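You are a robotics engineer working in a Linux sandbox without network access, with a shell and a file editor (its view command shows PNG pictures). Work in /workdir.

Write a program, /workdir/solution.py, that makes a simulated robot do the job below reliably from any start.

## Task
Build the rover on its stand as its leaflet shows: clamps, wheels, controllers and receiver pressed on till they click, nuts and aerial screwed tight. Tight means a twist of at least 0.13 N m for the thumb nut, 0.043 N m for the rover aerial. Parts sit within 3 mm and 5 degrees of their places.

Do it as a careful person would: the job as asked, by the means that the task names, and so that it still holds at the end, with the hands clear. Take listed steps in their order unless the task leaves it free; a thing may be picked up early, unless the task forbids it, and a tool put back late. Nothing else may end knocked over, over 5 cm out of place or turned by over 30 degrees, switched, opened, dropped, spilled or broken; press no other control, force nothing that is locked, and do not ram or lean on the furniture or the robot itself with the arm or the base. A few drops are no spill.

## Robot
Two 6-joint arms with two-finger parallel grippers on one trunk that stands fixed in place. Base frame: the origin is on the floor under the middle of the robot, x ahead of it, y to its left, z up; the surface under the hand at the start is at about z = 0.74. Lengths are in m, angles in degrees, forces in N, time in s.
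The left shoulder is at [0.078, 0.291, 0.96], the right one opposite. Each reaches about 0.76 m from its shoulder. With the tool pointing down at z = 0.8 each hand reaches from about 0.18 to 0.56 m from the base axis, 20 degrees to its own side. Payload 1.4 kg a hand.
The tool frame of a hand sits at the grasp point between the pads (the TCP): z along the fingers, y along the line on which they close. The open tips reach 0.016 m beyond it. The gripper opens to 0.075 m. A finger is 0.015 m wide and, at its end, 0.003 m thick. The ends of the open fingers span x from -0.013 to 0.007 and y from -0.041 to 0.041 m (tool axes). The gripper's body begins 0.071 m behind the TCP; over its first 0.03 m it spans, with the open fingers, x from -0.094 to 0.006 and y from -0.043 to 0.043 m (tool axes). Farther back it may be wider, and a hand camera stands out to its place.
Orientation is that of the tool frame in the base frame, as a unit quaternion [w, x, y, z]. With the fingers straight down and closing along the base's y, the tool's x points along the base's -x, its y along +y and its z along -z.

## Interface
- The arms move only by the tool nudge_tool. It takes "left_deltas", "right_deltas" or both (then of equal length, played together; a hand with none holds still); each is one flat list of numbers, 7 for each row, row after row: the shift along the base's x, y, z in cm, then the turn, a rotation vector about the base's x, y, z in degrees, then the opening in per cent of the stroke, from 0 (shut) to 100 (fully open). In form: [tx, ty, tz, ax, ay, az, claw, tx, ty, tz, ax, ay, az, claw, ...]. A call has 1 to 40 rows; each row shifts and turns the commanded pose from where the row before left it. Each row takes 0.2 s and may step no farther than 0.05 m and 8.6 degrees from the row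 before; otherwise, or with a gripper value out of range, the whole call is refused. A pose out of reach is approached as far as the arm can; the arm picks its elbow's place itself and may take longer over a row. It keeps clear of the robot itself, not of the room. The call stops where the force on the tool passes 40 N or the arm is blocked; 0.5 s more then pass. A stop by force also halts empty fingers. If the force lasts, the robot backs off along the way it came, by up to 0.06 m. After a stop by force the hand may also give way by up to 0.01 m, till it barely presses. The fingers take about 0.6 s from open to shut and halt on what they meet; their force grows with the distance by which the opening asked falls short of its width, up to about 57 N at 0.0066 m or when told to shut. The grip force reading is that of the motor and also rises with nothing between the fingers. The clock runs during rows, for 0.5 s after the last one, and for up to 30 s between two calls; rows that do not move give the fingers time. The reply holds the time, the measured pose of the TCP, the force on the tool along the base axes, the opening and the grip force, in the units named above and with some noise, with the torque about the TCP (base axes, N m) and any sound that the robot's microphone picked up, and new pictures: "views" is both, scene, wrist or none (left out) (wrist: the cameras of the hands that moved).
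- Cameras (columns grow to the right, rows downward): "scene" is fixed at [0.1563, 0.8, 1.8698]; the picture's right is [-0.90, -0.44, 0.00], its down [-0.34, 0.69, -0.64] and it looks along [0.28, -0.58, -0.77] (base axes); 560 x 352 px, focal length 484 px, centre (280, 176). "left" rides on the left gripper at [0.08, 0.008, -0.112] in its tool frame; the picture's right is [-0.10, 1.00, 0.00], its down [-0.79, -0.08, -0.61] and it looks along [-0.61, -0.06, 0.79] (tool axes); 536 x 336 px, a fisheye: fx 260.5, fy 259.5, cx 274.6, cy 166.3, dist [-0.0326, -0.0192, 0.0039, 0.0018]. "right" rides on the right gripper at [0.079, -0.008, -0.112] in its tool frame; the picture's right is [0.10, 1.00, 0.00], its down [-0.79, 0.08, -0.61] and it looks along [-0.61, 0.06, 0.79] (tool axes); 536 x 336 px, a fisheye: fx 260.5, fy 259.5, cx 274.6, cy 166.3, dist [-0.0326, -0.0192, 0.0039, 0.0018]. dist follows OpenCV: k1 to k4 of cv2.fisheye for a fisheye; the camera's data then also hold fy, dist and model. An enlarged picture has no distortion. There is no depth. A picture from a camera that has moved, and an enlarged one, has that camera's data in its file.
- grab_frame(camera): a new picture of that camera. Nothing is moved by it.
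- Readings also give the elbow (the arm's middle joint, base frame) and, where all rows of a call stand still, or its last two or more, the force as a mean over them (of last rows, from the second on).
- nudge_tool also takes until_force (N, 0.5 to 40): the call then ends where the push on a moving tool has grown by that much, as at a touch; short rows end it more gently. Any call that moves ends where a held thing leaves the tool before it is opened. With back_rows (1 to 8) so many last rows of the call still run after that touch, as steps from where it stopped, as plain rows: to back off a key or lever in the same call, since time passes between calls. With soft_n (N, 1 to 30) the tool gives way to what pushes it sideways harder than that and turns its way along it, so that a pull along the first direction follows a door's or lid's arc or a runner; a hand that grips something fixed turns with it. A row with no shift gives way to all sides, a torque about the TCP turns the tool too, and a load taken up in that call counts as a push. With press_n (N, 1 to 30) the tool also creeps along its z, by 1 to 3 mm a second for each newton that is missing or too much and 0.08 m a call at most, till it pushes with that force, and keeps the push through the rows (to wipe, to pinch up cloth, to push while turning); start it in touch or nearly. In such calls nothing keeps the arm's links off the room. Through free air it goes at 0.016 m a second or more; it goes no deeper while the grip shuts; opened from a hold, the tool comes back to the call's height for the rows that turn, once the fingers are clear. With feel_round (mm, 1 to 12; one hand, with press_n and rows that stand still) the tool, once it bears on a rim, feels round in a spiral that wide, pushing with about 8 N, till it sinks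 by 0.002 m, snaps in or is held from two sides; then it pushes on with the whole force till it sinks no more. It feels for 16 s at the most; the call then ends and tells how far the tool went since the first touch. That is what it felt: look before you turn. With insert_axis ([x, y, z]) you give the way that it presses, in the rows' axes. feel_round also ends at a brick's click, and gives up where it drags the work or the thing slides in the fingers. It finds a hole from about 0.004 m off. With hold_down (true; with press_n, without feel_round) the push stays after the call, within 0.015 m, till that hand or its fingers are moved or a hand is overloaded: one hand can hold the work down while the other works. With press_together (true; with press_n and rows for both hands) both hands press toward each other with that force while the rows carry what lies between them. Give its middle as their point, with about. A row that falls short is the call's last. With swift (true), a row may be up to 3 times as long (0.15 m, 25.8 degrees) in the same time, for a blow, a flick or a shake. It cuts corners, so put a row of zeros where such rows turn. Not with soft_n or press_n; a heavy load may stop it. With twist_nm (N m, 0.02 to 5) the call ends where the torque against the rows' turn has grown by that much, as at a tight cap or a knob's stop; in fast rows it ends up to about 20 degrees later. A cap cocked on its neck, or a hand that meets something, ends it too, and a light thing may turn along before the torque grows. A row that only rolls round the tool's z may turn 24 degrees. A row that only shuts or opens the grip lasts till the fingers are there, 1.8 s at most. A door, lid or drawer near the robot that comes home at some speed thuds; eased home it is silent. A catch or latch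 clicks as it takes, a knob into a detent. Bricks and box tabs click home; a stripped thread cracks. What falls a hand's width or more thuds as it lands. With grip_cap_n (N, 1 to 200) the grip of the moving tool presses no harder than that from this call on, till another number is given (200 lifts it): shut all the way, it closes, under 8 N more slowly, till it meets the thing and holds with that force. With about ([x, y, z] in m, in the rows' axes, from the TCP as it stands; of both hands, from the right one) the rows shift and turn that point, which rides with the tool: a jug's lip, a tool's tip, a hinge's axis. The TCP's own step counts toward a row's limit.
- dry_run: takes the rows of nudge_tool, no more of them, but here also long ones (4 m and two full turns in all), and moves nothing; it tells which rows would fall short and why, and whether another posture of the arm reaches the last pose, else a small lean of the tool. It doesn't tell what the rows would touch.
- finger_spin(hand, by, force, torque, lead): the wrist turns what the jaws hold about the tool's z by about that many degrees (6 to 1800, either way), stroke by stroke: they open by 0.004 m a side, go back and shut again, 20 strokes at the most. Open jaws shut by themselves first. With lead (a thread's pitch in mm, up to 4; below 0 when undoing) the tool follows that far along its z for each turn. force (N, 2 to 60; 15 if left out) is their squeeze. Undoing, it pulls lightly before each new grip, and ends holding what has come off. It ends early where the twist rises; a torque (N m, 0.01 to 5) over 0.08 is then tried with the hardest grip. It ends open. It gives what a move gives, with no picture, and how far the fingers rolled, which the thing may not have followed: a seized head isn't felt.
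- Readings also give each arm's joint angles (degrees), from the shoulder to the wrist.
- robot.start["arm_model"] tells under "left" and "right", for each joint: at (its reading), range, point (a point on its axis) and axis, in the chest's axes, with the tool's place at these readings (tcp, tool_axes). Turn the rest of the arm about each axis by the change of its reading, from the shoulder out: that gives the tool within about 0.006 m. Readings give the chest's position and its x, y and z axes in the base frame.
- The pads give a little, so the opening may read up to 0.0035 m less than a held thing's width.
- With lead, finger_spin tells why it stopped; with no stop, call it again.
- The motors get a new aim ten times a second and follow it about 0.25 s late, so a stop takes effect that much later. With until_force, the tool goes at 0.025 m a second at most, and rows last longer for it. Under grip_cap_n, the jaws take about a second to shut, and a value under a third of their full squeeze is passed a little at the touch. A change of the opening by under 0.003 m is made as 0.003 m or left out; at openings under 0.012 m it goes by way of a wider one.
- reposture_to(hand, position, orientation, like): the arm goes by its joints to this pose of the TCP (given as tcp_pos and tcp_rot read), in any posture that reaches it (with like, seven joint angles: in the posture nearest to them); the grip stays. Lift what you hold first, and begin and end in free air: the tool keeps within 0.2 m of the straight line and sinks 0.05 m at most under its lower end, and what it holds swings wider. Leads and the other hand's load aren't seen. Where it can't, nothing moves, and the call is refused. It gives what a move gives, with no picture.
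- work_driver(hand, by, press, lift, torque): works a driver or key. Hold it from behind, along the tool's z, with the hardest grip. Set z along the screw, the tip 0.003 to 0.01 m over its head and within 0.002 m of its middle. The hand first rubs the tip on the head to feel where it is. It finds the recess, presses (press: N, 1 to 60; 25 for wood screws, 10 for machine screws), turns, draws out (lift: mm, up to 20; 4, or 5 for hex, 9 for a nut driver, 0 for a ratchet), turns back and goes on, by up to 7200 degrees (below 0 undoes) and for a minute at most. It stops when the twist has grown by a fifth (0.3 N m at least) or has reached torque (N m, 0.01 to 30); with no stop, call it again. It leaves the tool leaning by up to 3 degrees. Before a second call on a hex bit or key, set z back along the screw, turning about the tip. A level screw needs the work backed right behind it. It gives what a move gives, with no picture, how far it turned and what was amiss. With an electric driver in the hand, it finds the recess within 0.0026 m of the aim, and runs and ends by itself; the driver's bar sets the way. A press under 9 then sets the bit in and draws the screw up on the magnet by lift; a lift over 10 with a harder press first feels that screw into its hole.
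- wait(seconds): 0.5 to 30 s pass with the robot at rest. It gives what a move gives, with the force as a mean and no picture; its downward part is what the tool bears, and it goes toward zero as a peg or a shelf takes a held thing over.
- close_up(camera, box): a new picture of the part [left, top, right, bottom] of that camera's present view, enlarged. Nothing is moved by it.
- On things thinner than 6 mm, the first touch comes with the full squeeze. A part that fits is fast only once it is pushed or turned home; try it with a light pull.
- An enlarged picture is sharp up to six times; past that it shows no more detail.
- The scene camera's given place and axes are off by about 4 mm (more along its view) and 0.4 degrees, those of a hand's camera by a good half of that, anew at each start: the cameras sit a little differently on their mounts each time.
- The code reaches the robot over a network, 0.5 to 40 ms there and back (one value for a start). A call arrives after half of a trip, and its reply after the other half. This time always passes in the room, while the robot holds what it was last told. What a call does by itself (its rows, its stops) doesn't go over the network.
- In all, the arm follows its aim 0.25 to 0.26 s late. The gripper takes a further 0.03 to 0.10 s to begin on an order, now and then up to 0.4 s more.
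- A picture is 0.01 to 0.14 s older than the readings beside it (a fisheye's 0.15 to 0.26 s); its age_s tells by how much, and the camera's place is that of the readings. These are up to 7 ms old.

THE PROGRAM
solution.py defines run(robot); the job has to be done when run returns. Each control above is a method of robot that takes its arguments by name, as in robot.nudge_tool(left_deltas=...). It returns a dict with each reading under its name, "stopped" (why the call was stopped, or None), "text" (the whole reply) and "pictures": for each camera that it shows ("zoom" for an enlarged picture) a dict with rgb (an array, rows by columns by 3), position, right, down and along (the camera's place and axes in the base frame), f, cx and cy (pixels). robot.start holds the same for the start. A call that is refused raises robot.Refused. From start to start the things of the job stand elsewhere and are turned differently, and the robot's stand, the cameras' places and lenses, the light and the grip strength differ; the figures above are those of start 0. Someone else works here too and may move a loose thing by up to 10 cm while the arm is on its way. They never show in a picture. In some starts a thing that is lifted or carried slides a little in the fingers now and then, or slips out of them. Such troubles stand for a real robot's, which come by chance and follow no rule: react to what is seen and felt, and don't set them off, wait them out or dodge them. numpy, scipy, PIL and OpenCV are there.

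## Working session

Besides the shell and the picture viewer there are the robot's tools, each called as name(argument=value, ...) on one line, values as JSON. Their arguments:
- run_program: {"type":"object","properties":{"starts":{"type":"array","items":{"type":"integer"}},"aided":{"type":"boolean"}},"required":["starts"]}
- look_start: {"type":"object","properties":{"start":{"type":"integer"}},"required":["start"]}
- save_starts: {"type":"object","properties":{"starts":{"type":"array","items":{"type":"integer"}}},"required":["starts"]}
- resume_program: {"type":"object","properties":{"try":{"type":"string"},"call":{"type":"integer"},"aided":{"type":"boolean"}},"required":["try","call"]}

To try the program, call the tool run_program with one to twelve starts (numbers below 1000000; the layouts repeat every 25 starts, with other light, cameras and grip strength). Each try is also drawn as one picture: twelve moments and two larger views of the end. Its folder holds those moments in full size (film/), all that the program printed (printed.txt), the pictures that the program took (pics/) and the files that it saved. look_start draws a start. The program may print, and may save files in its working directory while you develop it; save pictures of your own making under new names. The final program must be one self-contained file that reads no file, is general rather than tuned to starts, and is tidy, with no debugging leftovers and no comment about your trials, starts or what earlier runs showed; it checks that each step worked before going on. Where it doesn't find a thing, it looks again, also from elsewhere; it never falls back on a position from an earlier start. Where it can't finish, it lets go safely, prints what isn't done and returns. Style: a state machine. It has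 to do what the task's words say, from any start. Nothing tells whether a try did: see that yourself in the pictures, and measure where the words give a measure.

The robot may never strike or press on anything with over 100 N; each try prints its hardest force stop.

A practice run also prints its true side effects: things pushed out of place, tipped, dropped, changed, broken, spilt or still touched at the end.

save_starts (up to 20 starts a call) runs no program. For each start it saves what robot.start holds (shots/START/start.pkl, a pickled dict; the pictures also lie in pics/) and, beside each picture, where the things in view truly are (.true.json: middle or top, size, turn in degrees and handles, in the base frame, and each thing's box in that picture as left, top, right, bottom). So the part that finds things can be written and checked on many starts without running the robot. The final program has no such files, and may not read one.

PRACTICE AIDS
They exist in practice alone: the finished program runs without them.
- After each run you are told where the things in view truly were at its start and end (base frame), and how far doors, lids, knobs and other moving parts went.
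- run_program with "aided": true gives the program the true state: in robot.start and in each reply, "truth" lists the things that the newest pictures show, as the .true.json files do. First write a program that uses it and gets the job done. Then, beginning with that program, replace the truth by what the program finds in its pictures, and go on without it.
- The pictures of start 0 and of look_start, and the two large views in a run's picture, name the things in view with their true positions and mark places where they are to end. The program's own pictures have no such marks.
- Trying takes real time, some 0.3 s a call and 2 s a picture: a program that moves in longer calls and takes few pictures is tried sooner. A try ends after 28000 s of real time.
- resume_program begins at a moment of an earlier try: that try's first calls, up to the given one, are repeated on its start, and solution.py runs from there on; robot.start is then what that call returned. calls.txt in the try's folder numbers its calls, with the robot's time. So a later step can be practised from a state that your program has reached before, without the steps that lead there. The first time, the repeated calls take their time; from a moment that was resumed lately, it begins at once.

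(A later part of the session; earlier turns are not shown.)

```bash
cd /workdir; cat src/i_machine.py src/d_arms.py
```

```text
from h_skills import *  #dev


# ---------------------------------------------------------------- the state machine

MOST_STATES_A_STEP = 60
MOST_FASTENINGS = 4


class Builder(Handler):
    """Each state is a method that does one stage of the work and returns the name of the next state."""

    def __init__(self, robot):
        super().__init__(robot)
        self.state, self.visits, self.tidied = 'survey', 0, []
        self.seat = self.carry = self.fitting = self.watcher = self.chosen = self.last_seen = None
        self.fastenings = self.searches = 0

    def run(self):
        while self.state != 'end':
            self.visits += 1
            if self.visits == MOST_STATES_A_STEP:
                self.state = 'finish'
            say('STATE', self.state, self.seat and self.seats.index(self.seat), self.seat and self.seat.name); checkpoint(self, self.state)  #dev
            try:
                self.state = getattr(self, 'do_' + self.state)()
            except (Trouble, self.robot.Refused) as trouble:
                say('TROUBLE', trouble)  #dev
                print(f'Setback: {trouble}')
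                self.state = 'recover' if self.visits < MOST_STATES_A_STEP else 'end'
        undone = [seat.name for seat in self.seats if not seat.done]
        print('Not done: ' + ', '.join(undone) if undone else 'The rover is built.')

    def forget(self, thing):
        self.things.remove(thing)
        self.last_seen, self.chosen = thing.pose[:3, 3], None
        if thing.home in self.things and not any(t.home is thing.home for t in self.loose(thing.name)):
            self.things.remove(thing.home)
        return 'search'

    def do_survey(self):
        self.look_from_above()
        if not self.frame:
            self.look_from_above()
        return 'calibrate' if self.frame else 'finish'

    def do_calibrate(self):
        for arm in self.arms:
            if len(arm.calibration.sights) < 4 and self.calibrate(arm) < 4 and self.calibrate(arm) < 2:
                return 'finish'
        self.sweep(KINDS)
        return 'tidy'

    def do_tidy(self):
        """While the chassis is bare, parts are dragged clear that could not be reached later."""
        self.visits, self.searches = 0, 0
        parts = [t for t in self.things if t.name in GRIPS and t.rest is not None and t.name != 'wheel']
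        for thing in sorted(parts, key=lambda t: stretch(t.pose[:3, 3])):
            if self.tidied.count(thing.name) < 8 and self.awkward(thing):
                self.tidied.append(thing.name)
                self.chosen = thing
                return 'drag'
        return 'choose'

    def do_choose(self):
        self.seat = next((seat for seat in self.seats if not seat.done), None)
        self.visits, self.fastenings, self.searches, self.chosen = 0, 0, 0, None
        for arm in self.arms:
            arm.tried = []
        return 'plan' if self.seat else 'finish'

    def do_search(self):
        names = [self.seat.name] if self.seat else self.missing()
        if self.last_seen is not None:
            self.look_round(self.last_seen)
        self.last_seen, self.searches = None, self.searches + 1
        if self.searches % 2 == 0:
            self.sweep(names)
        if set(names) & set(self.missing()):
            self.look_from_above()
        self.sweep(names)
        return 'plan' if not self.seat or self.loose(self.seat.name) else 'finish'

    def do_plan(self):
        if not self.seat:
            return 'tidy'
        parts = self.loose(self.seat.name)
        if not parts:
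            return 'search'
        self.carry = self.chosen and self.route([self.chosen], self.seat) or self.route(parts, self.seat)
        if not self.carry:
            self.chosen = min(parts, key=lambda t: stretch(t.pose[:3, 3]))
            lying = all(t.rest is not None for t in parts)
            return 'drag' if lying and any(target.can_take(self.arms) for target in self.targets(self.seat)) else 'finish'
        thing, inspected = self.carry.take.thing, self.carry.take.thing is self.chosen
        say('   ROUTE', self.carry.arm.hand, self.carry.take.width / MM, 'staged' if self.carry.staged else '', self.carry.cost, thing.pose[:3, 3] / MM)  #dev
        self.chosen = thing
        return 'take' if inspected and thing.spread < 3 else 'inspect'

    def do_inspect(self):
        return 'plan' if self.inspect(self.chosen, self.carry) else self.forget(self.chosen)

    def do_drag(self):
        if self.chosen.spread > 3:
            return 'plan' if self.inspect(self.chosen) else self.forget(self.chosen)
        self.drag(self.chosen)
        return self.forget(self.chosen)

    def do_take(self):
        if not self.take(self.carry.arm, self.carry.take):
            return self.forget(self.chosen)
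        return 'stage' if self.carry.staged else 'fit'

    def do_stage(self):
        self.lay_down(self.carry.arm, self.carry.leave)
        self.chosen.home, self.chosen.rest = None, KINDS[self.chosen.name].rests[0]
        return 'plan'

    def do_fit(self):
        arm, seat = self.carry.arm, self.seat
        self.fitting = fitting = Fitting(arm, seat, self.carry.leave.part, self.base_of(seat).pose)
        arm.clicked = False
        self.insert(fitting)
        if seat.finish == 'click' and not arm.clicked:
            arm.press(arm.pose, -fitting.way, fitting.thing.pose[:3, 3])
        if seat.finish == 'screw':
            fitting.start_thread()
        if seat.name == 'wheel':
            arm.sag = arm.sag * (1, 0, 1) - MM * fitting.way
        seat.thing, seat.fast, self.watcher, self.fitting = arm.load, arm.clicked or seat.finish == 'rest', arm, None
        arm.tried = []
        self.let_go(arm, self.carry.leave.opening, self.chassis)
        return 'check'

    def do_check(self):
        seat, thing = self.seat, self.seat.thing
        misfit = self.misfit(seat, self.watcher)
        for arm, M in [] if misfit else self.viewpoints(move(thing.pose, SURFACES[thing.name][::9]), thing)[:4]:
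            if not misfit:
                self.travel(arm, M, 2)
                misfit = self.misfit(seat, arm)
        if not misfit and not (seat.fast and seat.finish != 'rest'):
            seat.thing = None
            return self.forget(thing)
        proud, aside, lean = misfit or (0, 0, 0)
        spent = self.fastenings == MOST_FASTENINGS
        slack = 1.8 if spent or seat.finish != 'rest' else 1
        if (seat.fast or spent) and abs(proud) < 2.4 * slack and aside < 2.6 * slack and lean < 4.5 * slack:
            return 'accept'
        if proud < 18 and aside < 10 and not spent:
            return 'fasten'
        if seat.fast and seat.finish != 'rest':
            return 'finish'
        thing.put(thing.pose)
        thing.home, thing.rest, seat.thing, self.chosen, self.fastenings = None, None, None, thing, 0
        return 'plan'

    def do_accept(self):
        seat = self.seat
        if not seat.fast:
            print(f'The {seat.name} is in its place, but it was not felt or heard to go home.')
        seat.thing.put(self.base_of(seat).pose @ seat.home, self.chassis)
        seat.done = True
        self.frame += [seat.thing] if seat.name == 'deck' else []
        return 'choose'

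    def do_fasten(self):
        seat = self.seat
        self.fastenings += 1
        if seat.finish == 'screw':
            self.watcher, seat.fast = self.screw(seat)
        elif seat.finish == 'squeeze' and self.fastenings != 3:
            self.watcher = self.squeeze(seat)
        else:
            self.watcher = self.poke(seat, (2, 4) if seat.finish == 'rest' else PRESSES)
        seat.fast |= seat.finish != 'screw' and self.watcher.clicked
        return 'check'

    def do_recover(self):
        """Frees the hands: a part that is still held goes back to where it was taken, or to its staging place."""
        if min(len(arm.calibration.sights) for arm in self.arms) < 4:
            return 'survey'
        arm, fitting, self.fitting = self.carry and self.carry.arm, self.fitting, None
        if arm and arm.load:
            thing = arm.load
            arm.send([], 3)
            if arm.width < 0.55 * self.carry.take.width:
                thing.put(thing.pose)
                arm.load, thing.home = None, None
                self.back_off()
                return self.forget(thing)
            if fitting and fitting.height() < self.seat.rim + 0.004:
                arm.line(nudged(arm.pose, fitting.way * (self.seat.rim + 0.006 - fitting.height())), 0.005)
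            if self.carry.staged:
                return 'stage'
            self.lay_down(arm, self.carry.take)
        else:
            self.back_off()
        return 'check' if self.seat and self.seat.thing else 'plan'

    def back_off(self):
        for arm in self.arms:
            if arm.pose[2, 3] < TABLE + 0.12 and not arm.load:
                arm.open_to(min(arm.width + 0.008, STROKE))
                arm.line(nudged(arm.pose, HOVER * way_out(arm.pose)), 0.008, 2)

    def do_finish(self):
        for arm in self.arms:
            if arm.load:
                self.lay_down(arm, self.carry.leave if self.carry.staged else self.carry.take)
        self.back_off()
        for arm in self.arms:
            self.park(arm)
        return 'end'


def run(robot):
    Builder(robot).run()
from c_vision import *  #dev


# ---------------------------------------------------------------- the arms and their calibration

STROKE = 0.075
PLAY = 0.11
HOME = np.array([0, 10, 90, 80, 90, 0.0])
LAG = np.array([0.11, 0.33, 0.16, 0.13, 0.14, 0.14])
STIFFNESS = np.array([1.4, 1.4, 1.4, 0.175, 0.175, 0.175])
MOST_LAG, MOST_FORCE = 21, 34
ELBOW_ROOM = 30
PRESSES = (5, 12, 18, 24, 28, 32)
SLANTS = np.array([r * rz(a)[:2, 0] for r in np.arange(0, 0.36, 0.025) for a in range(0, 360, 15)])


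class Trouble(Exception):
    """A step did not come off as planned."""


def steps_between(A, B, length, angle):
    """Poses on the straight way from A to B, at most that many metres and degrees apart."""
    way, turn = B[:3, 3] - A[:3, 3], turn_vector(B[:3, :3] @ A[:3, :3].T)
    n = int(max(np.linalg.norm(way) / length, np.linalg.norm(turn) / angle)) + 1
    return [pose(turn_matrix(turn * k / n) @ A[:3, :3], A[:3, 3] + way * k / n) for k in range(1, n + 1)]


def gap(A, B):
    """The turn (degrees) and the shift (millimetres) from A to B, along the base's axes."""
    return np.r_[turn_vector(B[:3, :3] @ A[:3, :3].T), (B[:3, 3] - A[:3, 3]) / MM]


def beyond(M, x):
    """The pose whose gap from M is x."""
    return pose(turn_matrix(x[:3]) @ M[:3, :3], M[:3, 3] + x[3:] * MM)


class Arm:
    """One arm. 'read' and 'aim' are poses as the robot counts them; all others are true poses."""

    def __init__(self, hand, robot):
        self.hand, self.robot = hand, robot
        self.calibration, self.play, self.yaw = Calibration(hand), 0.0, None
        self.claw, self.load, self.clicked, self.sag = 100.0, None, False, np.zeros(3)
        self.lens = {k: robot.start['pictures'][hand][k] for k in ('f', 'cx', 'cy')}
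        self.update(robot.start)
        self.aim, self.adrift, self.other, self.tried = self.read, False, None, []
        self.mount = inv(self.read) @ camera_pose(robot.start['pictures'][hand])

    def update(self, reply):
        w, x, y, z = reply[self.hand + '_tcp_rot']
        self.read = pose(Rotation.from_quat([x, y, z, w]).as_matrix(), reply[self.hand + '_tcp_pos'])
        self.q = np.delete(np.array(reply[self.hand + '_joint angles'], float), 2)
        self.width = reply[self.hand + '_grip_width']
        self.force = np.array(reply.get(self.hand + '_mean force', reply[self.hand + '_wrist_force']), float)
        self.torque = np.array(reply[self.hand + '_torque'], float)
        yaw = inverse(self.hand, self.read)[0]
        self.play = float(np.clip(self.play - (yaw - (self.yaw or yaw)), -PLAY, PLAY))
        self.yaw = yaw

    @property
    def pose(self):
        return self.calibration.tool(self)

    def joints(self, M):
        """The joint readings at which the tool truly stands at a pose, or at each of a stack of poses."""
        base, tool = self.calibration.ends()
        return inverse(self.hand, inv(base) @ M @ inv(tool)) - self.calibration.offsets(self.play)

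    def at(self, q):
        base, tool = self.calibration.ends()
        return base @ forward(self.hand, q + self.calibration.offsets(self.play)) @ tool

    def room(self, M, elbow=ELBOW_ROOM):
        """How many degrees the joints keep from their ends at a pose, or at a stack of poses; below 0 is out of reach."""
        q = self.joints(M)
        return np.minimum(np.minimum(q - LOW, HIGH - q).min(-1), q[..., 2] + min(self.calibration.x[2], 0) - elbow)

    def strain(self, T, room):
        """The cost of tool poses: it grows near the ends of the arm's reach, and near poses that this step has tried."""
        apart = [((T - M)[..., :3, :] / (0.3, 0.3, 0.3, 0.015)) ** 2 for M in self.tried]
        return 1.5 * np.exp(-np.abs(room) / 8) + sum(2 * np.exp(-d.sum((-1, -2))) for d in apart)

    def restate_aim(self):
        """Gives the robot the aim outright: a call that ends early leaves it with one that the readings do not show."""
        x, y, z, w = Rotation.from_matrix(self.aim[:3, :3]).as_quat().tolist()
        self.adrift = False
        with contextlib.suppress(self.robot.Refused):
            self.update(self.robot.reposture_to(hand=self.hand, position=self.aim[:3, 3].tolist(), orientation=[w, x, y, z],
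                                                like=np.insert(inverse(self.hand, self.aim), 2, 0).tolist()))

    def send(self, aims, still=0, **options):
        """Plays aims as rows, then stands still; returns why the call ended early, if it did."""
        if self.adrift:
            self.restate_aim()
        rows = []
        for M in aims:
            for way in steps_between(self.aim, M, 0.048, 8.4):
                for step in steps_between(self.aim, reachable(self.hand, way), 0.049, 8.5):
                    x = gap(self.aim, step)
                    rows.append([*(x[3:] / 10), *x[:3], self.claw])
                    self.aim = step
        rows += [[0, 0, 0, 0, 0, 0, self.claw]] * still
        for i in range(0, len(rows), 40):
            deltas = {self.hand + '_deltas': [float(v) for row in rows[i:i + 40] for v in row]}
            reply = self.robot.nudge_tool(**deltas, **options)
            self.update(reply)
            self.clicked |= any(word in str(reply.get('heard')) for word in ('snap', 'click'))
            stopped = reply['stopped'] or ('out of reach' in reply['text'] or self.q[2] < 12) and 'fell short'
            if stopped:
                self.aim, self.adrift, self.other.adrift = reachable(self.hand, self.read), True, True
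                return stopped
        return None

    def led(self, poses):
        """Aims for a way through poses, with each joint led by as much as its friction holds it back."""
        q = self.joints(np.array([self.pose, *poses]))
        ways = np.diff(q, axis=0)
        return [nudged(forward(self.hand, a), self.sag) for a in q[1:] + LAG * np.tanh(ways * len(ways) / 0.08)]

    def follow(self, poses, still=1):
        stopped = self.send(self.led(poses), still)
        if stopped and 'left the tool' in stopped and not self.load:
            stopped = self.send(self.led(poses[np.argmin([np.abs(gap(self.pose, M)).sum() for M in poses]):]), still)
        if stopped:
            raise Trouble(f'the {self.hand} arm {stopped}')

    def line(self, M, step=0.012, still=1):
        self.follow(steps_between(self.pose, M, step, 400 * step), still)

    def allow_for(self, miss):
        self.sag = np.clip(self.sag + 0.4 * miss, -2.5 * MM, 2.5 * MM)

    def settle(self, M, slack, point=np.eye(4), tries=3):
        """Goes to M anew until a frame on the tool rests within slack (millimetres along the base's axes) of its place."""
        for _ in range(tries):
            miss = (M @ point - self.pose @ point)[:3, 3]
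            if (np.abs(miss) < np.array(slack) * MM).all():
                break
            self.allow_for(miss)
            self.line(M, still=0)

    def motions(self, M, point):
        """How each joint moves a point on the tool, which stands at M."""
        at = inv(self.calibration.ends()[0]) @ pose(None, point)
        return joint_motions(self.hand, self.joints(M) + self.calibration.offsets(self.play), at)

    def pushing(self, M, force, point, twist=0.0):
        """The aim that makes the soft joints, held at M, press with force (N) at point and twist about the vertical."""
        motions = self.motions(M, point)
        torques = motions[3:].T @ np.asarray(force, float) * MM * 180 / np.pi + motions[2] * twist
        return forward(self.hand, self.joints(M) + torques / STIFFNESS)

    def straightest(self, M, push, point, force):
        """A force with that part along push, slanted no more than is needed to keep the wrist's lag behind its aim
        moderate and the aim within the joints' ranges; and the share by which it still goes beyond that."""
        motions = self.motions(M, point)
        forces = force * (push + SLANTS @ square_to(push))
        bends = forces @ motions[3:] * MM * 180 / np.pi / STIFFNESS
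        q = self.joints(M) + bends
        shares = np.max([np.linalg.norm(bends @ motions[:3].T, axis=1) / MOST_LAG, np.linalg.norm(forces, axis=1) / MOST_FORCE,
                         1 + np.maximum(LOW - q, q - HIGH).max(1).clip(0) / 6], axis=0)
        return forces[shares.argmin()], shares.min() - 1

    def lean_on(self, M, force, point, steps=2, still=1):
        """Leans, held at the tool pose M, with a force at a point."""
        way = gap(self.aim, self.pushing(M, force, point))
        return self.send([beyond(self.aim, way * k / steps) for k in range(1, steps + 1)], still)

    def press(self, M, push, point, forces=PRESSES):
        """Presses at a point along the direction push, ever harder, until something clicks. Each press eases off
        within its call, since an arm that ends a call far behind its aim counts as blocked."""
        light = forces[0] * push
        self.lean_on(M, light, point)
        for force, excess in (self.straightest(M, push, point, f) for f in forces[1:]):
            if self.clicked or excess > 0.7 or np.linalg.norm(np.cross(gap(M, self.pose)[3:], push)) > 7:
                break
            if self.send([self.pushing(M, light + k * (force - light), point) for k in (0.25, 0.5, 0.7, 0.85, 1, 1, 1, 0.6, 0.25, 0)]):
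                break
            say('     press', force, excess, gap(M, self.pose), self.force)  #dev
        self.lean_on(M, 0.5 * push, point, steps=3)

    def open_to(self, width, still=2, **options):
        self.claw = float(np.clip(100 * width / STROKE, 0, 100))
        self.send([], still, **options)

    def look(self, centre, radius):
        """An enlarged picture of the ball of that radius round a point."""
        p = move(inv(self.pose @ self.calibration.mount @ self.mount), np.asarray(centre, float))
        angle, half = np.arctan2(np.hypot(p[0], p[1]), p[2]), self.lens['f'] * np.arctan(radius / np.linalg.norm(p))
        uv = self.lens['f'] * angle * (1 - 0.04 * angle ** 2) * p[:2] / (np.hypot(p[0], p[1]) + 1e-9)
        half = np.clip(half, 42, 166)
        uv = np.clip(uv + (self.lens['cx'], self.lens['cy']), half, np.array([536, 336]) - half)
        reply = self.robot.close_up(camera=self.hand, box=[int(v) for v in (*(uv - half), *(uv + half))])
        view = view_of(reply['pictures']['zoom'])
        view.arm, view.q, view.play, view.read, view.width = self, self.q, self.play, self.read, self.width
        view.local = inv(self.read) @ view.pose
        view.pose, view.tool = self.calibration.camera(view), inv(self.calibration.mount @ view.local)
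        return view


class Calibration:
    """What one arm misreads: six joint offsets, its base's pose, a turn of its camera and a shift of its tool."""

    def __init__(self, hand):
        self.hand, self.sights, self.x, self.camera_shift = hand, [], np.zeros(18), np.zeros(3)
        self.pivot, hidden = pose(None, forward(hand, HOME)[:3, 3]), np.eye(18)
        hidden[9:12, :6] = -joint_motions(hand, HOME, self.pivot)[3:]
        spread = hidden * [1, 0.8, 0.8, 3.5, 2.5, 3, 0.7, 0.7, 0.05, 10, 10, 5, 0.25, 0.25, 0.25, 1, 1, 2]
        self.covariance = spread @ spread.T
        self.prior = np.linalg.inv(self.covariance)

    def offsets(self, play):
        return self.x[:6] + np.r_[play, np.zeros(5)]

    def ends(self):
        """The errors of base and tool, as motions."""
        return self.pivot @ small_pose(self.x[6:12]) @ inv(self.pivot), shift(*self.x[15:])

    @property
    def mount(self):
        """The camera's error, as a motion in the tool's frame."""
        return pose(turn_matrix(self.x[12:15])) @ pose(None, self.camera_shift)

    def tool(self, state):
        """The true pose that goes with a reading."""
        base, tool = self.ends()
        return base @ forward(self.hand, state.q + self.offsets(state.play)) @ inv(forward(self.hand, state.q)) @ state.read @ tool

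    def camera(self, view):
        return self.tool(view) @ self.mount @ view.local

    def slopes(self, view, frame):
        """How a thing at frame seems to move in the view for each number, and the noise that no number explains."""
        tool = inv(frame) @ self.tool(view)
        J = -np.c_[joint_motions(self.hand, view.q + self.offsets(view.play), inv(self.ends()[0]) @ frame),
                   carry_over(inv(frame) @ self.pivot), carry_over(tool)]
        return J, 0.003 * np.outer(J[:, 0], J[:, 0]) + doubt([0.06, 0.06, 0.06, 0.3, 0.3, 0.3], tool)

    def doubt(self, view, frame):
        """The covariance of where the view shows a thing that stands at frame."""
        J, noise = self.slopes(view, frame)
        return J @ self.covariance @ J.T + noise

    def add(self, view, frame, fit):
        """Learns from the sight of a thing whose place is known."""
        sight = SimpleNamespace(q=view.q, play=view.play, read=view.read, local=view.local, frame=frame, pose=fit.pose,
                                covariance=np.linalg.inv(fit.information + 1e-3 * np.eye(6)))
        self.sights = self.sights[:8] + self.sights[8:][-14:] + [sight]
        for _ in range(3 if len(self.sights) < 8 else 1):
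            information, pull = self.prior.copy(), -self.prior @ self.x
            for sight in self.sights:
                J, noise = self.slopes(sight, sight.frame)
                miss = six_numbers(inv(sight.frame) @ self.camera(sight) @ sight.pose)
                noise = noise + sight.covariance
                odd = miss @ np.linalg.solve(noise + J @ self.covariance @ J.T, miss)
                weight = np.linalg.inv(noise) / max(1.0, odd / 15)
                information += J.T @ weight @ J
                pull += J.T @ weight @ miss
            self.covariance = np.linalg.inv(information)
            self.x = self.x + self.covariance @ pull
```

```bash
cd /workdir; cat src/g_job.py
```

```text
from f_plan import *  #dev


# ---------------------------------------------------------------- the job

PARK = np.array([0, -50, 110, 85, 90, 0.0])
STANCES = ((25, 0, 0), (25, 0, 70), (35, 35, 30), (55, 0, 0), (40, 0, 0, 0.22), (35, -35, -30), (25, 0, -70), (10, 0, 0))
SEARCH_ORDER = (('chassis',), ('rack',), ('holder', 'deck', 'battery'),
                ('clamp', 'motor', 'nut', 'controller', 'receiver', 'wheel', 'aerial'))
SWEEP = [(x, y) for i, y in enumerate((-0.09, -0.27, -0.45, 0.09, 0.27, 0.45)) for x in (0.38, 0.55, 0.72)[::(-1) ** i]]
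THREADS = {'nut': SimpleNamespace(length=4.6, pitch=0.8, tight=0.13, grip=50),
           'aerial': SimpleNamespace(length=4.6, pitch=0.8, tight=0.043, grip=28)}


class Seat:
    """A part's place on its base. The part comes from the side way, can first touch at the height rim (mm), is in
    its seat below the height inside, and is then left to rest, pressed till it clicks, poked or squeezed home, or
    screwed down."""

    def __init__(self, name, base, home, rim, inside, finish='rest', way=(0, 0, 1), poses=None):
        self.name, self.base, self.home, self.poses = name, base, home, poses or [home]
        self.rim, self.inside, self.finish, self.way = rim * MM, inside * MM, finish, np.array(way, float)
        self.sway = ((0,), (0,))
        self.thing, self.fast, self.done = None, False, False


def motor_seat(x, side):
    """A motor comes down a little too far out, to pass the socket, and then moves in, to pass the wall."""
    seat = Seat('motor', 'chassis', shift(x, side * 35.4, 10) @ pose(rz(90 * side) @ ry(90)), SOCKET_TOP, 2.5)
    seat.sway = ((16.5, 18.5), (-0.6, 1.4))
    return seat


def clamp_seat(x):
    """A clamp is held with a finger under it, so it is left with its peg half in, leaning away from the hand."""
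    poses = [shift(x, 0, SOCKET_TOP - 3.8) @ pose(ry(10) @ rx(side)) @ shift(z=12) @ CROSS for side in (-4, 4)]
    return Seat('clamp', 'chassis', shift(x, 0, SOCKET_TOP) @ CROSS, 5, 1.8, 'poke', poses=poses)


def wheel_seat(x, side):
    """A wheel is slid onto its shaft with a finger behind it, for which there is room only a little short of home."""
    home = shift(x, side * 63, 10) @ pose(rz(90 - 90 * side) @ rx(-90))
    return Seat('wheel', 'chassis', home, 10, 3.5, 'squeeze', (0, side, 0), [shift(y=2 * side) @ home])


def screw_seat(name, x, foot, top):
    """A threaded part is left where its thread begins."""
    start = foot + THREADS[name].length
    return Seat(name, 'deck', shift(x, 0, foot), top - start, (top - start) / 2, 'screw', poses=[shift(x, 0, start)])


def leaflet():
    """The steps in the leaflet's order; within a step, the far places come first."""
    corners = list(itertools.product((AXLE, -AXLE), (1, -1)))
    return [*[motor_seat(x, s) for x, s in corners], clamp_seat(AXLE), clamp_seat(-AXLE),
            *[wheel_seat(x, s) for x, s in corners],
            Seat('battery', 'chassis', np.eye(4), 5.4, 2.7),
            Seat('deck', 'chassis', shift(z=POST_TOP), STUD_TOP - POST_TOP, 3),
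            *[screw_seat('nut', x, DECK_FLOOR, STUD_TOP - POST_TOP) for x in (POST, -POST)],
            *[Seat('controller', 'deck', shift(x, 0, DECK_FLOOR + 1) @ CROSS, 3.3, 2.3, 'click') for x in (CONTROLLER_X, -CONTROLLER_X)],
            Seat('receiver', 'deck', shift(RECEIVER_X, 0, DECK_FLOOR + 1) @ CROSS, 3.3, 2.3, 'click'),
            screw_seat('aerial', MAST, MAST_FOOT, MAST_TOP)]


class Workbench:
    """The two arms and what is known of the things before them, with the basic moves and looks."""

    def __init__(self, robot):
        self.robot, self.arms = robot, [Arm(hand, robot) for hand in SIDE]
        self.arms[0].other, self.arms[1].other = self.arms[::-1]
        self.things, self.frame, self.seats = [], [], leaflet()

    @property
    def chassis(self):
        return self.frame[0]

    def loose(self, name):
        return [t for t in self.things if t.name == name and t.parent is None]

    def missing(self):
        return [name for name in KINDS if sum(t.name == name for t in self.things) < KINDS[name].count]

    def points(self, without=None):
        return np.vstack([move(t.pose, SURFACES[t.name]) for t in self.things if t is not without and t.parent not in self.arms])

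    def later_points(self, thing):
        """What will stand round a part by its turn: all that does now, and the parts fitted earlier with their ways in."""
        earlier = itertools.takewhile(lambda seat: seat.name != thing.name, self.seats)
        return np.vstack([self.points(thing)] + [
            move(self.chassis.pose @ nudged(seat.home, d * seat.way), SURFACES[seat.name])
            for seat in earlier if seat.base == 'chassis' and not seat.done for d in (0, 0.02 * (1 - seat.way[2]))])

    def bodies(self, view, *without):
        """All that may hide something in a view."""
        back = inv(view.pose)
        near = [t for t in self.things if t not in without
                and view.inside(view.pixel(move(back @ t.pose, SURFACES[t.name][::5])), -10).any()]
        hands = []
        if hasattr(view, 'arm'):
            other = view.arm.other
            hands = [(fingers(round(view.width, 4)), view.tool), (fingers(round(other.width, 4)), back @ other.pose)]
        return [(t.solids, back @ t.pose) for t in near] + hands

    # ------------------------------------------------------------ moving

    def travel(self, arm, M, still=1):
        """Goes to M by the joints, with the other arm out of the way."""
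        self.park(arm.other)
        self.swing(arm, M, still)

    def park(self, arm):
        if np.abs(inverse(arm.hand, arm.aim) - PARK).max() > 15:
            self.swing(arm, arm.at(PARK), 0)

    def swing(self, arm, M, still):
        """Keeps hand and load high enough over all that stands on the table."""
        shape = hand_shape(STROKE)[2]
        if arm.load:
            shape = np.vstack([shape, move(arm.load.local, SURFACES[arm.load.name][::10])])
        ceiling = max(TABLE + HEADROOM, self.points()[:, 2].max() + 0.02 if self.things else 0)
        start, end = arm.q, arm.joints(M)
        path = []
        for q in np.linspace(start, end, int(np.abs(end - start).max() / 6) + 2):
            P = arm.at(q)
            P = nudged(P, UP * max(0, ceiling - move(P, shape)[:, 2].min()))
            path.append(arm.at(np.clip(arm.joints(P), LOW, HIGH)))
        arm.sag = arm.sag / 2
        arm.follow(path + [M], still)

    def viewpoint(self, arm, target, lean, side=0.0, roll=0.0, distance=0.11):
        """A tool pose that shows the target, leaned as asked or as much more as the arm's reach needs."""
        for more in range(0, 60, 5):
            R = tool_axes(heading(target - shoulder(arm.hand)), lean + more, side) @ rz(roll)
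            M = pose(R, target - distance * R[:, 2])
            M[2, 3] += max(0, TABLE + HEADROOM - move(M, hand_shape(STROKE)[2])[:, 2].min())
            if arm.room(M) > 4:
                return M
        return None

    def openness(self, arm, M, points, without=None):
        """The share of the points that nothing hides from the hand's camera at the tool pose M."""
        back = inv(M @ arm.mount)
        points = move(back, points)
        bodies = [(t.solids, back @ t.pose) for t in self.things if t is not without and t.parent not in self.arms]
        return np.mean(cast(bodies, points / points[:, 2:])[0] > points[:, 2] - 2 * MM)

    def viewpoints(self, points, without=None, distance=0.11):
        """The arms and tool poses that show the points, best first."""
        found, target = [], points.mean(0)
        for arm, (side, roll) in itertools.product(self.arms, ((0, 0), (0, 90), (0, -90), (30, 0), (-30, 0))):
            M = self.viewpoint(arm, target, 20, side, roll, distance)
            if M is not None:
                far = np.linalg.norm(target - shoulder(arm.hand))
                found.append((self.openness(arm, M, points, without) - (abs(roll) + abs(side)) / 600 - far, arm, M))
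        return [f[1:] for f in sorted(found, key=lambda f: -f[0])]

    # ------------------------------------------------------------ looking

    def sight_chassis(self, view, tries=12):
        """The chassis's pose as a hand's view shows it, or None. The arm's calibration learns from the sight."""
        calibration, known = view.arm.calibration, self.chassis.pose
        solids = self.chassis.solids + [s.moved(t.local) for t in self.frame[1:] for s in t.solids]
        guess, others = inv(view.pose) @ known, self.bodies(view, *self.frame)
        covariance = 2 * calibration.doubt(view, known)
        fit = locate(view, solids, guess, covariance + doubt([0.1] * 3 + [0.4] * 3), others, tries)
        if fit.found < 0.6:
            fit = max(fit, locate(view, solids, guess, covariance + doubt([0.7] * 3 + [3] * 3), others, 60), key=Fit.merit)
        trace('chassis', view, fit, solids, others, guess)  #dev
        if fit.found < 0.45:
            return None
        calibration.add(view, known, fit)
        view.pose = calibration.camera(view)
        return view.pose @ fit.pose

    def measure_camera(self, arm):
        """Finds how the camera sits on the hand from how it sees the fingers."""
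        arm.open_to(0.03)
        view = arm.look(move(arm.pose, np.array([0, 0, -0.005])), 0.04)
        solids = fingers(round(view.width, 4), 'grey')
        fit = locate(view, solids, view.tool, doubt([0.2, 0.2, 0.2, 2, 2, 4], inv(view.tool)))
        trace('fingers', view, fit, solids, (), view.tool)  #dev
        arm.open_to(STROKE, 3)
        if fit.found > 0.4:
            tip = np.array([0, 0, 0.01])
            arm.calibration.camera_shift = tip - move(inv(view.tool) @ fit.pose, tip)

    def calibrate(self, arm):
        """Looks at the chassis from many sides; returns how often it was found."""
        target = move(self.chassis.pose, np.array([0, 0, 0.01]))
        stances = [M for M in (self.viewpoint(arm, target, *stance) for stance in STANCES) if M is not None]
        seen = 0
        for i, M in enumerate(stances):
            self.travel(arm, M, 2)
            if i == 0:
                self.measure_camera(arm)
            seen += self.sight_chassis(arm.look(target, 0.125), 150 if seen < 3 else 40) is not None
        return seen

    def add(self, thing):
        """Notes a thing with what it holds. The wheels stand in their racks as they will sit on that side of the rover."""
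        self.things.append(thing)
        say('   found', thing.name, thing.pose[:3, 3] / MM, thing.merit)  #dev
        if thing.name == 'chassis':
            thing.put(pose(rz(heading(thing.pose[:, 0])), (*thing.pose[:2, 3], TABLE + STAND)))
            self.frame = [thing]
        for name, M in CONTENTS.get(thing.name, []):
            if name in self.missing():
                if name == 'wheel' and thing.pose[1, 3] < self.chassis.pose[1, 3]:
                    M = M @ pose(ry(180))
                self.things.append(Thing(name, thing.pose @ M))
                self.things[-1].home = thing

    def discover(self, view):
        """Notes all missing things that a view shows."""
        for names in SEARCH_ORDER:
            if self.frame or 'chassis' in names:
                for thing in detect(view, [n for n in names if n in self.missing()], self.things, self.bodies(view)):
                    self.add(thing)

    def look_from_above(self):
        for arm in self.arms:
            self.park(arm)
        view = overview(self.robot)
        keep(f'overview{len(self.things) or ""}', (view.rgb, view.f, view.centre, view.pose))  #dev
        self.discover(view)

    def look_round(self, point, radius=0.06):
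        """Looks for missing things round a point on the table, with a hand's camera."""
        point = np.r_[point[:2], TABLE + 0.008]
        ring = np.array([point + r * radius * rz(a)[:, 0] for r in (0.3, 1) for a in range(0, 360, 30)])
        for arm, M in self.viewpoints(ring, distance=0.18)[:1]:
            arm.claw = 100.0
            self.travel(arm, M, 2)
            view = arm.look(point, 0.17)
            trace('round', view, Fit(inv(view.pose) @ self.chassis.pose), self.chassis.solids[:2], (), inv(view.pose) @ self.chassis.pose)  #dev
            self.discover(view)

    def sweep(self, names):
        """Looks over the whole table, patch by patch, until none of these kinds is missing."""
        for x, y in SWEEP:
            if set(names) & set(self.missing()):
                self.look_round((x, self.chassis.pose[1, 3] + y))

    # ------------------------------------------------------------ planning

    def staging_places(self, thing):
        """Poses on free parts of the table where a part can be laid down to be taken anew."""
        shape, around = SURFACES[thing.name][::7], cKDTree(self.points(thing)[:, :2])
        sort, middle, places = KINDS[thing.name], self.chassis.pose[1, 3], []
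        for yaw in range(0, 20 if thing.name in THREADS else sort.period, 20):
            spots = [pose(rz(yaw), (x, middle + y, TABLE)) @ sort.rests[0]
                     for x in np.arange(0.32, 0.57, 0.04) for y in np.arange(-0.42, 0.33, 0.04)]
            places += [M for M in spots if around.query(move(M, shape)[:, :2], distance_upper_bound=0.022)[0].min() > 1]
        return places[::1 + len(places) // 250]

    def base_of(self, seat):
        return next(t for t in self.frame if t.name == seat.base)

    def targets(self, seat):
        M, around = self.base_of(seat).pose, self.points(seat.thing)
        return [Station(seat.name, M @ P, around, M[:3, :3] @ seat.way, turning=seat.finish == 'screw') for P in seat.poses]

    def sources(self, things, skews, around=None):
        """The stations of loose parts; at a skew, the shutting fingers are left to turn the part by that much."""
        return [Station(t.name, t.pose @ level(t.pose) @ pose(rz(skew)) @ inv(level(t.pose)),
                        self.points(t) if around is None else around, thing=t, skewed=skew != 0)
                for t in things for skew in skews if not (skew and t.home)]

    def awkward(self, thing):
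        """Whether a loose part will be out of reach by its turn, or in the way before it."""
        later = self.later_points(thing)
        if cKDTree(later[len(self.points(thing)):]).query(move(thing.pose, SURFACES[thing.name]))[0].min() < 4 * MM:
            return True
        return not any(station.can_take(self.arms) for station in self.sources([thing], (0, -15, 15), later))

    def by_stage(self, sources, targets):
        """The best carry of a part to a staging place from which it can go to one of the targets."""
        thing, found = sources[0].thing, []
        around = self.points(thing)
        stages = [Station(thing.name, P, around, UP) for P in self.staging_places(thing)]
        costs = [hope(self.arms, sources, [s]) + hope(self.arms, [s], targets) for s in stages]
        for i in np.argsort(costs)[:min(np.isfinite(costs).sum(), 12)]:
            first = best_carry(self.arms, sources, [stages[i]])
            second = first and best_carry(self.arms, [Station(thing.name, stages[i].pose, around)], targets)
            if second:
                first.cost, first.staged = first.cost + second.cost, True
                found.append(first)
            if len(found) == 4:
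                break
        return cheapest(found)

    def route(self, things, seat):
        """The next carry toward a seat: straight there if one grip suits both ends, else to a staging place."""
        targets = self.targets(seat)
        for skews in ((0,), (-15, 15), (-30, 30)):
            sources = [s for s in self.sources(things, skews) if s.can_take(self.arms)]
            direct = [s for s in sources if s.thing.rest is not None or s.thing.home]
            best = best_carry(self.arms, direct, targets) if direct else None
            if best and best.cost < 4:
                return best
            for source in sorted(sources, key=lambda s: min(s.strain(arm).min() for arm in self.arms)):
                best = cheapest([best, self.by_stage([source], targets)])
                if best:
                    return best
        return None
```

```bash
cd /workdir; cat src/f_plan.py
```

```text
from e_world import *  #dev


# ---------------------------------------------------------------- grips and where the hand fits

PAD = np.array([0, 0, 11 * MM])
LEANS = range(-30, 56, 5)
HOVER, HEADROOM = 0.045, 0.095
FIRST_TURN = 45
FINGERTIP = np.array([(x, y, 16) for x in (-5.6, 6) for y in (-2.8, 2.8)]) * MM
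FINGER_FACE = np.array([(x, 0, z) for z in np.arange(-5, 16.1) for x in np.linspace(6, np.interp(z, (-5.5, 16), (-22, -5.6)), 7)]) * MM


def pinches(sites, width, leans=LEANS, cost=0.0, yaws=(0, 180)):
    """Ways to pinch a lying part. A site has the closing line as its y, and its origin where the fingertips end."""
    found = []
    for site, lean, yaw in itertools.product(sites, leans, yaws):
        R, a = tool_axes(yaw, lean), np.radians(abs(lean))
        M = site @ pose(R, UP * (5 * np.cos(a) + 6 * np.sin(a)) * MM - R @ PAD)
        found.append(SimpleNamespace(pose=M, width=width * MM, cost=cost + abs(lean - 15) / 100))
    return found


def about_x(height, angle):
    return shift(z=height) @ pose(rx(angle))


def shaft_pinches():
    """Pinches of a motor's shaft, each as near to the collar as the outline of the fingers allows."""
    grips = pinches([about_x(9.9, roll) @ shift(z=-5.5) for roll in range(-40, 50, 10)], 5, range(-30, 31, 10))
    for grip in grips:
        x, y, z = move(grip.pose, FINGER_FACE).T / MM
        grip.pose = shift(20.3 - x[np.hypot(y, z - 9.9) < 4].min()) @ grip.pose
    return grips


CROSS = pose(rz(90))
GRIPS = {
    'motor': shaft_pinches()
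    + pinches([about_x(9.9, roll) @ shift(-13, 0, -3) for roll in range(-30, 31, 10)], 20, range(-30, 51, 10), 0.5)
    + pinches([shift(-8, 0, 5) @ CROSS], 41.1, cost=1),
    'clamp': pinches([shift(x, -4.2, 2.5) for x in (-32, -26, -16, 16, 26, 32)], 8.4, range(-35, 51, 5)),
    'wheel': pinches([shift(x, 0, 36) for x in (-8, 0, 8)], 20),
    'battery': pinches([shift(0, 0, 8)], 34.8) + pinches([shift(x, 0, 8) for x in (-22, 22)], 34.8, cost=1)
    + pinches([shift(0, 0, 8) @ CROSS], 69.8, cost=2),
    'deck': pinches([shift(0, 0, 1.8)], 52) + pinches([shift(x, 0, 1.8) for x in (-30, 30)], 52, cost=0.5)
    + pinches([shift(x, 0, 1.8) for x in (-65, 65)], 52, cost=1.5),
    'nut': pinches([shift(z=5.5)], 19.6, yaws=(0,)),
    'controller': pinches([shift(z=10.3) @ CROSS], 26.9) + pinches([shift(z=10.3)], 19.6, cost=0.3),
    'receiver': pinches([shift(z=6.5) @ CROSS], 33.8) + pinches([shift(z=6.5)], 21.8, cost=0.3),
    'aerial': pinches([shift(z=15)], 12.2, yaws=(0,)),
}
TURNS = {'motor': 4, 'clamp': 2, 'battery': 2, 'controller': 2, 'nut': 24, 'aerial': 24}


@functools.lru_cache
def likenesses(name):
    """The turns of a part that leave it looking the same."""
    n = TURNS.get(name, 1)
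    return np.array([pose(rz(360 * k / n)) for k in range(n)])


@functools.lru_cache
def grip_poses(name):
    """The tool's pose in the part's frame, for each likeness and grip."""
    return likenesses(name)[:, None] @ inv(KINDS[name].rests[0]) @ np.array([grip.pose for grip in GRIPS[name]])


def way_out(T):
    """The direction in which open fingers come to and leave the tool pose T."""
    d = UP - T[..., 2:3, 1] * T[..., :3, 1] - 0.2 * T[..., :3, 2]
    return d / np.linalg.norm(d, axis=-1, keepdims=True)


@functools.lru_cache(64)
def hand_shape(width):
    """The hand's faces and corners; its body counts as some millimetres larger than it is."""
    solids = fingers(width) + PALM
    extra = np.array([0, 0.5, 2] * 2 + [4] * len(PALM)) * MM
    return (np.vstack([s.normals for s in solids]), np.concatenate([s.offsets + e for s, e in zip(solids, extra)]),
            np.vstack([s.corners for s in solids]), np.repeat(extra, 8))


def distances(T, width, points):
    """How far the hand keeps from each of the points; 1 for those well beside or before it."""
    normals, offsets, corners, _ = hand_shape(round(width, 3))
    local, found = move(inv(T), points), np.ones(len(points))
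    near = (np.abs(local[:, 1]) < corners[:, 1].max() + 0.008) & (local[:, 2] < 0.024)
    found[near] = (local[near] @ normals.T - offsets).reshape(near.sum(), len(offsets) // 6, 6).max(2).min(1)
    return found


def clearance(T, width, points):
    """How far the hand keeps from the points and from the table."""
    _, _, corners, extra = hand_shape(round(width, 3))
    return distances(T, width, points).min(initial=(move(T, corners)[:, 2] - extra).min() - TABLE)


def wrist_clear(arm, T, points):
    frames = links(arm.hand, inverse(arm.hand, T))
    joints = np.array([move(frames[2], np.array([-ELBOW_STEP, 0, FORE - 0.06])), frames[3][:3, 3], frames[4][:3, 3]])
    low = joints[joints[:, 2] < points[:, 2].max(initial=0) + 0.047]
    return joints[:, 2].min() > TABLE + 0.047 and all(np.linalg.norm(points - j, axis=1).min() > 0.047 for j in low)


class Station:
    """A part's pose, where it is to be taken or left (along way_in), with what stands round it. Rates the grips there."""

    def __init__(self, name, M, around, way_in=None, thing=None, skewed=False, turning=False):
        self.name, self.pose, self.around, self.way_in, self.thing, self.turning = name, M, around, way_in, thing, turning
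        self.tools, self.own, self.known = M @ grip_poses(name), move(thing.pose if thing else M, SURFACES[name]), {}
        self.slacks = ((3, 0), (1.5, 0.3)) if way_in is not None else ((14, 1), (9, 1.3)) if skewed else ((7, 0), (4, 0.3), (2.5, 0.8))

    def strain(self, arm):
        """For each likeness and grip, the arm's strain; where it cannot get there, it is infinite."""
        if arm not in self.known:
            T = self.tools
            room = np.minimum(arm.room(T), arm.room(nudged(T, HOVER * way_out(T))) + 1)
            lowest = (T[..., 2, :3] @ hand_shape(0.01)[2].T - hand_shape(0.01)[3]).min(-1) + T[..., 2, 3]
            cost = np.where((room > 1) & (lowest > TABLE), arm.strain(T, room), np.inf)
            self.known[arm] = np.maximum(cost, np.roll(cost, FIRST_TURN // 15, 0)) if self.turning else cost
        return self.known[arm]

    def space(self, v, g):
        """The widest opening that there is room for, and the cost of how tight it is; or None."""
        if (v, g) not in self.known:
            T, width = self.tools[v, g], GRIPS[self.name][g].width
            around = self.around[np.abs(self.around - T[:3, 3] + 0.09 * T[:3, 2]).max(1) < 0.15]
            points, self.known[v, g] = np.vstack([around, self.own]), None
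            shut = [(nudged(T, d * (UP if self.way_in is None else self.way_in)), width, around) for d in (0, 0.012)]
            for slack, cost in self.slacks:
                opening, least = min(width + 2 * slack * MM, STROKE), 2.5 * MM
                for trial in shut + [(nudged(T, d * way_out(T)), opening, points) for d in (0, 0.01, 0.025, HOVER)]:
                    least = min(least, clearance(*trial)) if least > 0.6 * MM else least
                if least > 0.6 * MM:
                    self.known[v, g] = opening, cost + 0.5 * (2.5 - least / MM)
                    break
        return self.known[v, g]

    def hold(self, arm, g):
        """The best way for the arm to have grip g here, or None."""
        strain = self.strain(arm)[:, g]
        for v in np.argsort(strain)[:min(np.isfinite(strain).sum(), 10)]:
            if self.space(v, g) and wrist_clear(arm, self.tools[v, g], self.around):
                opening, cost = self.space(v, g)
                return SimpleNamespace(thing=self.thing, tool=self.tools[v, g], part=self.pose @ likenesses(self.name)[v],
                                       width=GRIPS[self.name][g].width, opening=opening, cost=cost + strain[v])
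        return None

    def can_take(self, arms):
        return any(self.hold(arm, g) for arm in arms for g in np.argsort(self.strain(arm).min(0)))


def cheapest(options):
    return min((option for option in options if option), key=lambda option: option.cost, default=None)


def hopes(arms, sources, targets):
    """For each way to pair them, the least that each grip can cost, going by the arms' reach alone."""
    own = np.array([grip.cost for grip in GRIPS[sources[0].name]])
    return [(own + source.strain(arm).min(0) + target.strain(arm).min(0), arm, source, target)
            for arm, source, target in itertools.product(arms, sources, targets)]


def hope(arms, sources, targets):
    return min(costs.min() for costs, *_ in hopes(arms, sources, targets))


def best_carry(arms, sources, targets):
    """The best way for one arm to carry a part from one of the sources to one of the targets, or None."""
    options = [(cost, g, *pair) for costs, *pair in hopes(arms, sources, targets) for g, cost in enumerate(costs)]
    best = None
    for least, g, arm, source, target in sorted(options, key=lambda option: option[0]):
        if least >= (best.cost - 0.1 if best else np.inf):
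            break
        leave = target.hold(arm, g)
        take = leave and source.hold(arm, g)
        if take:
            cost = GRIPS[source.name][g].cost + take.cost + leave.cost
            best = cheapest([best, SimpleNamespace(arm=arm, take=take, leave=leave, cost=cost, staged=False)])
    return best


POKES = np.array([pose(tool_axes(yaw, lean) @ rz(roll)) for yaw, lean, roll in itertools.product(
    range(-90, 91, 15), (0, 10, 20, 30, 40, 45, 50, 55, 60, 65, 70, 80), (0, -60, 60, -90, 90))])
WIGGLES = np.array([pose(turn_matrix(v)) for v in itertools.product((0, -1.5, 1.5), repeat=3)])


def fingertip_on(tools, point, push):
    """The tool poses, shifted so that the shut fingers touch the point with what is foremost along push."""
    tips = FINGERTIP @ tools[:, :3, :3].transpose(0, 2, 1)
    touching = np.exp((tips @ push - (tips @ push).max(1, keepdims=True)) / (0.4 * MM))[..., None]
    return nudged(tools, point - tools[:, :3, 3] - (tips * touching).sum(1) / touching.sum(1))


def pokes(arms, point, push, around, force, margin=2.5 * MM):
    """The arms and poses in which shut fingers can press on a point along the direction push, best first."""
    tools = fingertip_on(POKES[POKES[:, :3, 2] @ push > 0.3], point, push)
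    around, found = around[np.linalg.norm(around - point, axis=1) < 0.32], []
    for arm in arms:
        rooms = np.minimum(arm.room(tools), arm.room(nudged(tools, -0.025 * push)))
        for T, room in zip(tools[rooms > 2], rooms[rooms > 2]):
            pushed, excess = arm.straightest(T, push, point, force) if force > 5 else (push, 0)
            slant = np.linalg.norm(np.cross(pushed, push)) / force
            found.append((arm.strain(T, room) + 1 - T[:3, 2] @ push + 0.3 * abs(T[2, 1]) + 2 * slant + 3 * excess, arm, T))
    for _, arm, T in sorted(found, key=lambda f: f[0]):
        if all(clearance(nudged(T, -d * push), 0.0, around) > margin for d in (0, 0.012, 0.025)) and wrist_clear(arm, T, around):
            yield arm, T


def vice(hub, yaw, lean, tilt, aside):
    """A grip with one finger on the inside of the chassis's wall, that far aside from a wheel's axis, and the other on
    the wheel, whose outer face is at hub. Returns the tool's pose on the chassis, the width, and how far off the axis it presses."""
    side, R = np.sign(hub[1]), tool_axes(yaw, lean, tilt)
    outward, face = side * R[:, 1], FINGER_FACE @ R.T
    place = np.array([hub[0] + aside, 0, 9 * MM]) - (face[-4, 0], 0, face[:, 2].min())
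    place[1] = side * (WALL_INSIDE * MM - (side * face[face[:, 2] + place[2] < WALL_TOP * MM, 1]).max())
    widths = (hub[1] - place[1] - face[:, 1]) / outward[1]
    off_axis = np.linalg.norm((place + face + widths[:, None] * outward - hub)[:, ::2], axis=1)
    width = widths[off_axis < max(24 * MM, off_axis.min() + MM)].max()
    return pose(R, place + outward * width / 2), width, off_axis[np.abs(widths - width) < 0.2 * MM].min()


def vices(arms, base, hub, around):
    """The arms, tool poses and openings with which the fingers can squeeze a wheel home against the wall, best first."""
    found = []
    for yaw, lean, tilt, aside in itertools.product((-24, -18, -12, 12, 18, 24), range(-20, 51, 10), (-3, 0, 3, 6), range(15, 31, 3)):
        side = np.sign(hub[1])
        T, width, off_axis = vice(hub, yaw, lean, side * tilt, side * np.sign(yaw) * aside * MM)
        for arm in arms:
            room = arm.room(np.array([base @ T, nudged(base @ T, HOVER * way_out(base @ T))])).min()
            if room > 1 and off_axis < 14 * MM:
                found.append((arm.strain(base @ T, room) + off_axis / (4 * MM) + abs(yaw) / 40, arm, base @ T, width + 5 * MM))
    around = around[np.linalg.norm(around - move(base, hub), axis=1) < 0.3]
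    for _, arm, T, opening in sorted(found, key=lambda f: f[0]):
        if all(clearance(nudged(T, d * way_out(T)), opening, around) > 1.2 * MM for d in (0, 0.01, 0.025)) and wrist_clear(arm, T, around):
            yield arm, T, opening


def glide(arm, T, points, around, least):
    """Tool poses that keep the fingertip on each of the points in turn, turning a little where hand or joints
    would run short of room; or None."""
    path = []
    for point in points:
        tools = fingertip_on(WIGGLES @ T, point, -UP)
        near = around[distances(tools[0], 0.0, around) < 0.012]
        ease = np.minimum([clearance(M, 0.0, near) / MM for M in tools], np.minimum(2 * arm.room(tools) - 5, 3))
        if ease.max() < least:
            return None
        T = tools[ease.argmax()]
        path.append(T)
    return path


def longest_run(free):
    """The longest run of true entries, counted downward round a ring."""
    count, best = len(free), []
    for first in range(count):
        run = list(itertools.takewhile(lambda v: free[v], ((first - k) % count for k in range(count))))
        best = max(best, run, key=len)
    return best


def best_arc(arms, station):
    """An arm and its tool poses along the longest clockwise turn of a part on its stud."""
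    options = [(longest_run(station.strain(arm)[:, g] < 1.1), arm, g) for arm in arms for g in range(station.tools.shape[1])]
    best = (None, [])
    for run, arm, g in sorted(options, key=lambda option: -len(option[0])):
        if len(run) > len(best[1]):
            run = longest_run([v in run and bool(station.space(v, g)) and station.space(v, g)[1] < 0.8
                               and wrist_clear(arm, station.tools[v, g], station.around) for v in range(len(station.tools))])
            best = max(best, (arm, station.tools[run, g]), key=lambda b: len(b[1]))
    return best


def depth_in(points, shape):
    """How far each of the points lies inside the outline that a shape has from above."""
    hull = cv2.convexHull((shape[:, :2] / MM).astype(np.float32))
    return np.array([cv2.pointPolygonTest(hull, (float(x), float(y)), True) for x, y in points[:, :2] / MM]) * MM


def top_spots(thing):
    """Some points, spread over a part's top, that a fingertip can rest on."""
    shape = move(thing.pose, SURFACES[thing.name])
    body = max(thing.solids, key=lambda s: np.ptp(s.corners, axis=0).prod() / len(s.corners) ** 0.5)
    corners = move(thing.pose, body.corners)
    spots = corners.mean(0) + np.array(list(itertools.product(range(-46, 47, 2), range(-46, 47, 2), [0]))) * MM
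    spots, chosen = spots[depth_in(spots, corners) > 2.8 * MM], [corners.mean(0)]
    for _ in range(12):
        chosen.append(spots[cKDTree(chosen).query(spots)[0].argmax()])
    return np.array([(*p[:2], shape[np.linalg.norm((shape - p)[:, :2], axis=1) < 6 * MM, 2].max(initial=TABLE)) for p in chosen])


def drag_spots(thing, tops, angle):
    """Where a fingertip can move a part toward a heading, each with a cost and the force to bear down with: behind the
    part and below its top, or else on its top, so far back that the table's friction cannot tip it."""
    shape, ahead = move(thing.pose, SURFACES[thing.name]), rz(angle)[:, 0]
    line = shape.mean(0) - np.arange(0, 0.11, MM)[:, None] * ahead
    behind = line[np.argmax(depth_in(line, shape) < -7 * MM)]
    away = np.linalg.norm((shape - behind)[:, :2], axis=1)
    top = shape[away < away.min() + 6 * MM, 2].max()
    found = [(cost, (*behind[:2], max(top - depth * MM, TABLE + 4 * MM)), 0.0) for depth, cost in ((9, 0), (5, 0.4))]
    firm = depth_in(tops + (tops[:, 2:] - TABLE) * ahead, shape[shape[:, 2] < TABLE + 0.008])
    return found + [(4 - 0.3 * min(firm[k] / MM, 9), tuple(tops[k]), 2.5) for k in np.argsort(-firm)[:6] if firm[k] > -3 * MM]


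def best_drag(arms, thing, around, later):
    """An arm, the tool poses along which its shut fingers drag a part to a nearer or freer place, away from what
    stands round it now and later, and the force to bear down with; or None."""
    shape, tops = move(thing.pose, SURFACES[thing.name]), top_spots(thing)
    middle, present, future = shape.mean(0), cKDTree(around[:, :2]), cKDTree(later[:, :2])
    around = around[np.linalg.norm(around - middle, axis=1) < 0.35]
    least, options = min(present.query(shape[::3, :2])[0].min() - 0.5 * MM, 5 * MM), []

    def badness(way):
        room = future.query(shape[::3, :2] + way[:2])[0].min()
        return 30 * max(stretch(middle + way) - 0.58, 0) - 30 * min(room, 0.035) + 2 * np.linalg.norm(way)

    @functools.cache
    def starts(spot, tight):
        found = itertools.islice(pokes(arms, np.array(spot), -UP, around, 2, (-8 if tight else 2.5) * MM), 5)
        return [(arm, glide(arm, T, np.array([spot] * 6), around, -np.inf)[-1]) for arm, T in found]

    for angle in range(0, 360, 15):
        spots = drag_spots(thing, tops, angle)
        for way in np.outer((0.03, 0.06, 0.09, 0.12), rz(angle)[:, 0]):
            free = all(present.query(shape[::3, :2] + k * way[:2])[0].min() > least for k in np.linspace(0.1, 1, 10))
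            gain = badness(0 * way) - badness(way)
            if free and within_reach(middle + 1.2 * way) and gain > -0.3:
                options += [(10 * (gain < 0.4) - gain + cost + 1.5 * tight, way, spot, force, tight)
                            for cost, spot, force in spots for tight in (False, True)]
    for _, way, spot, force, tight in sorted(options, key=lambda option: option[0]):
        for arm, T in starts(spot, tight):
            path = glide(arm, T, np.linspace(spot, spot + way, int(np.linalg.norm(way) / 0.006) + 1), around, -2.5 if tight else 1.5)
            if path:
                return arm, np.array(path), force
    return None
```

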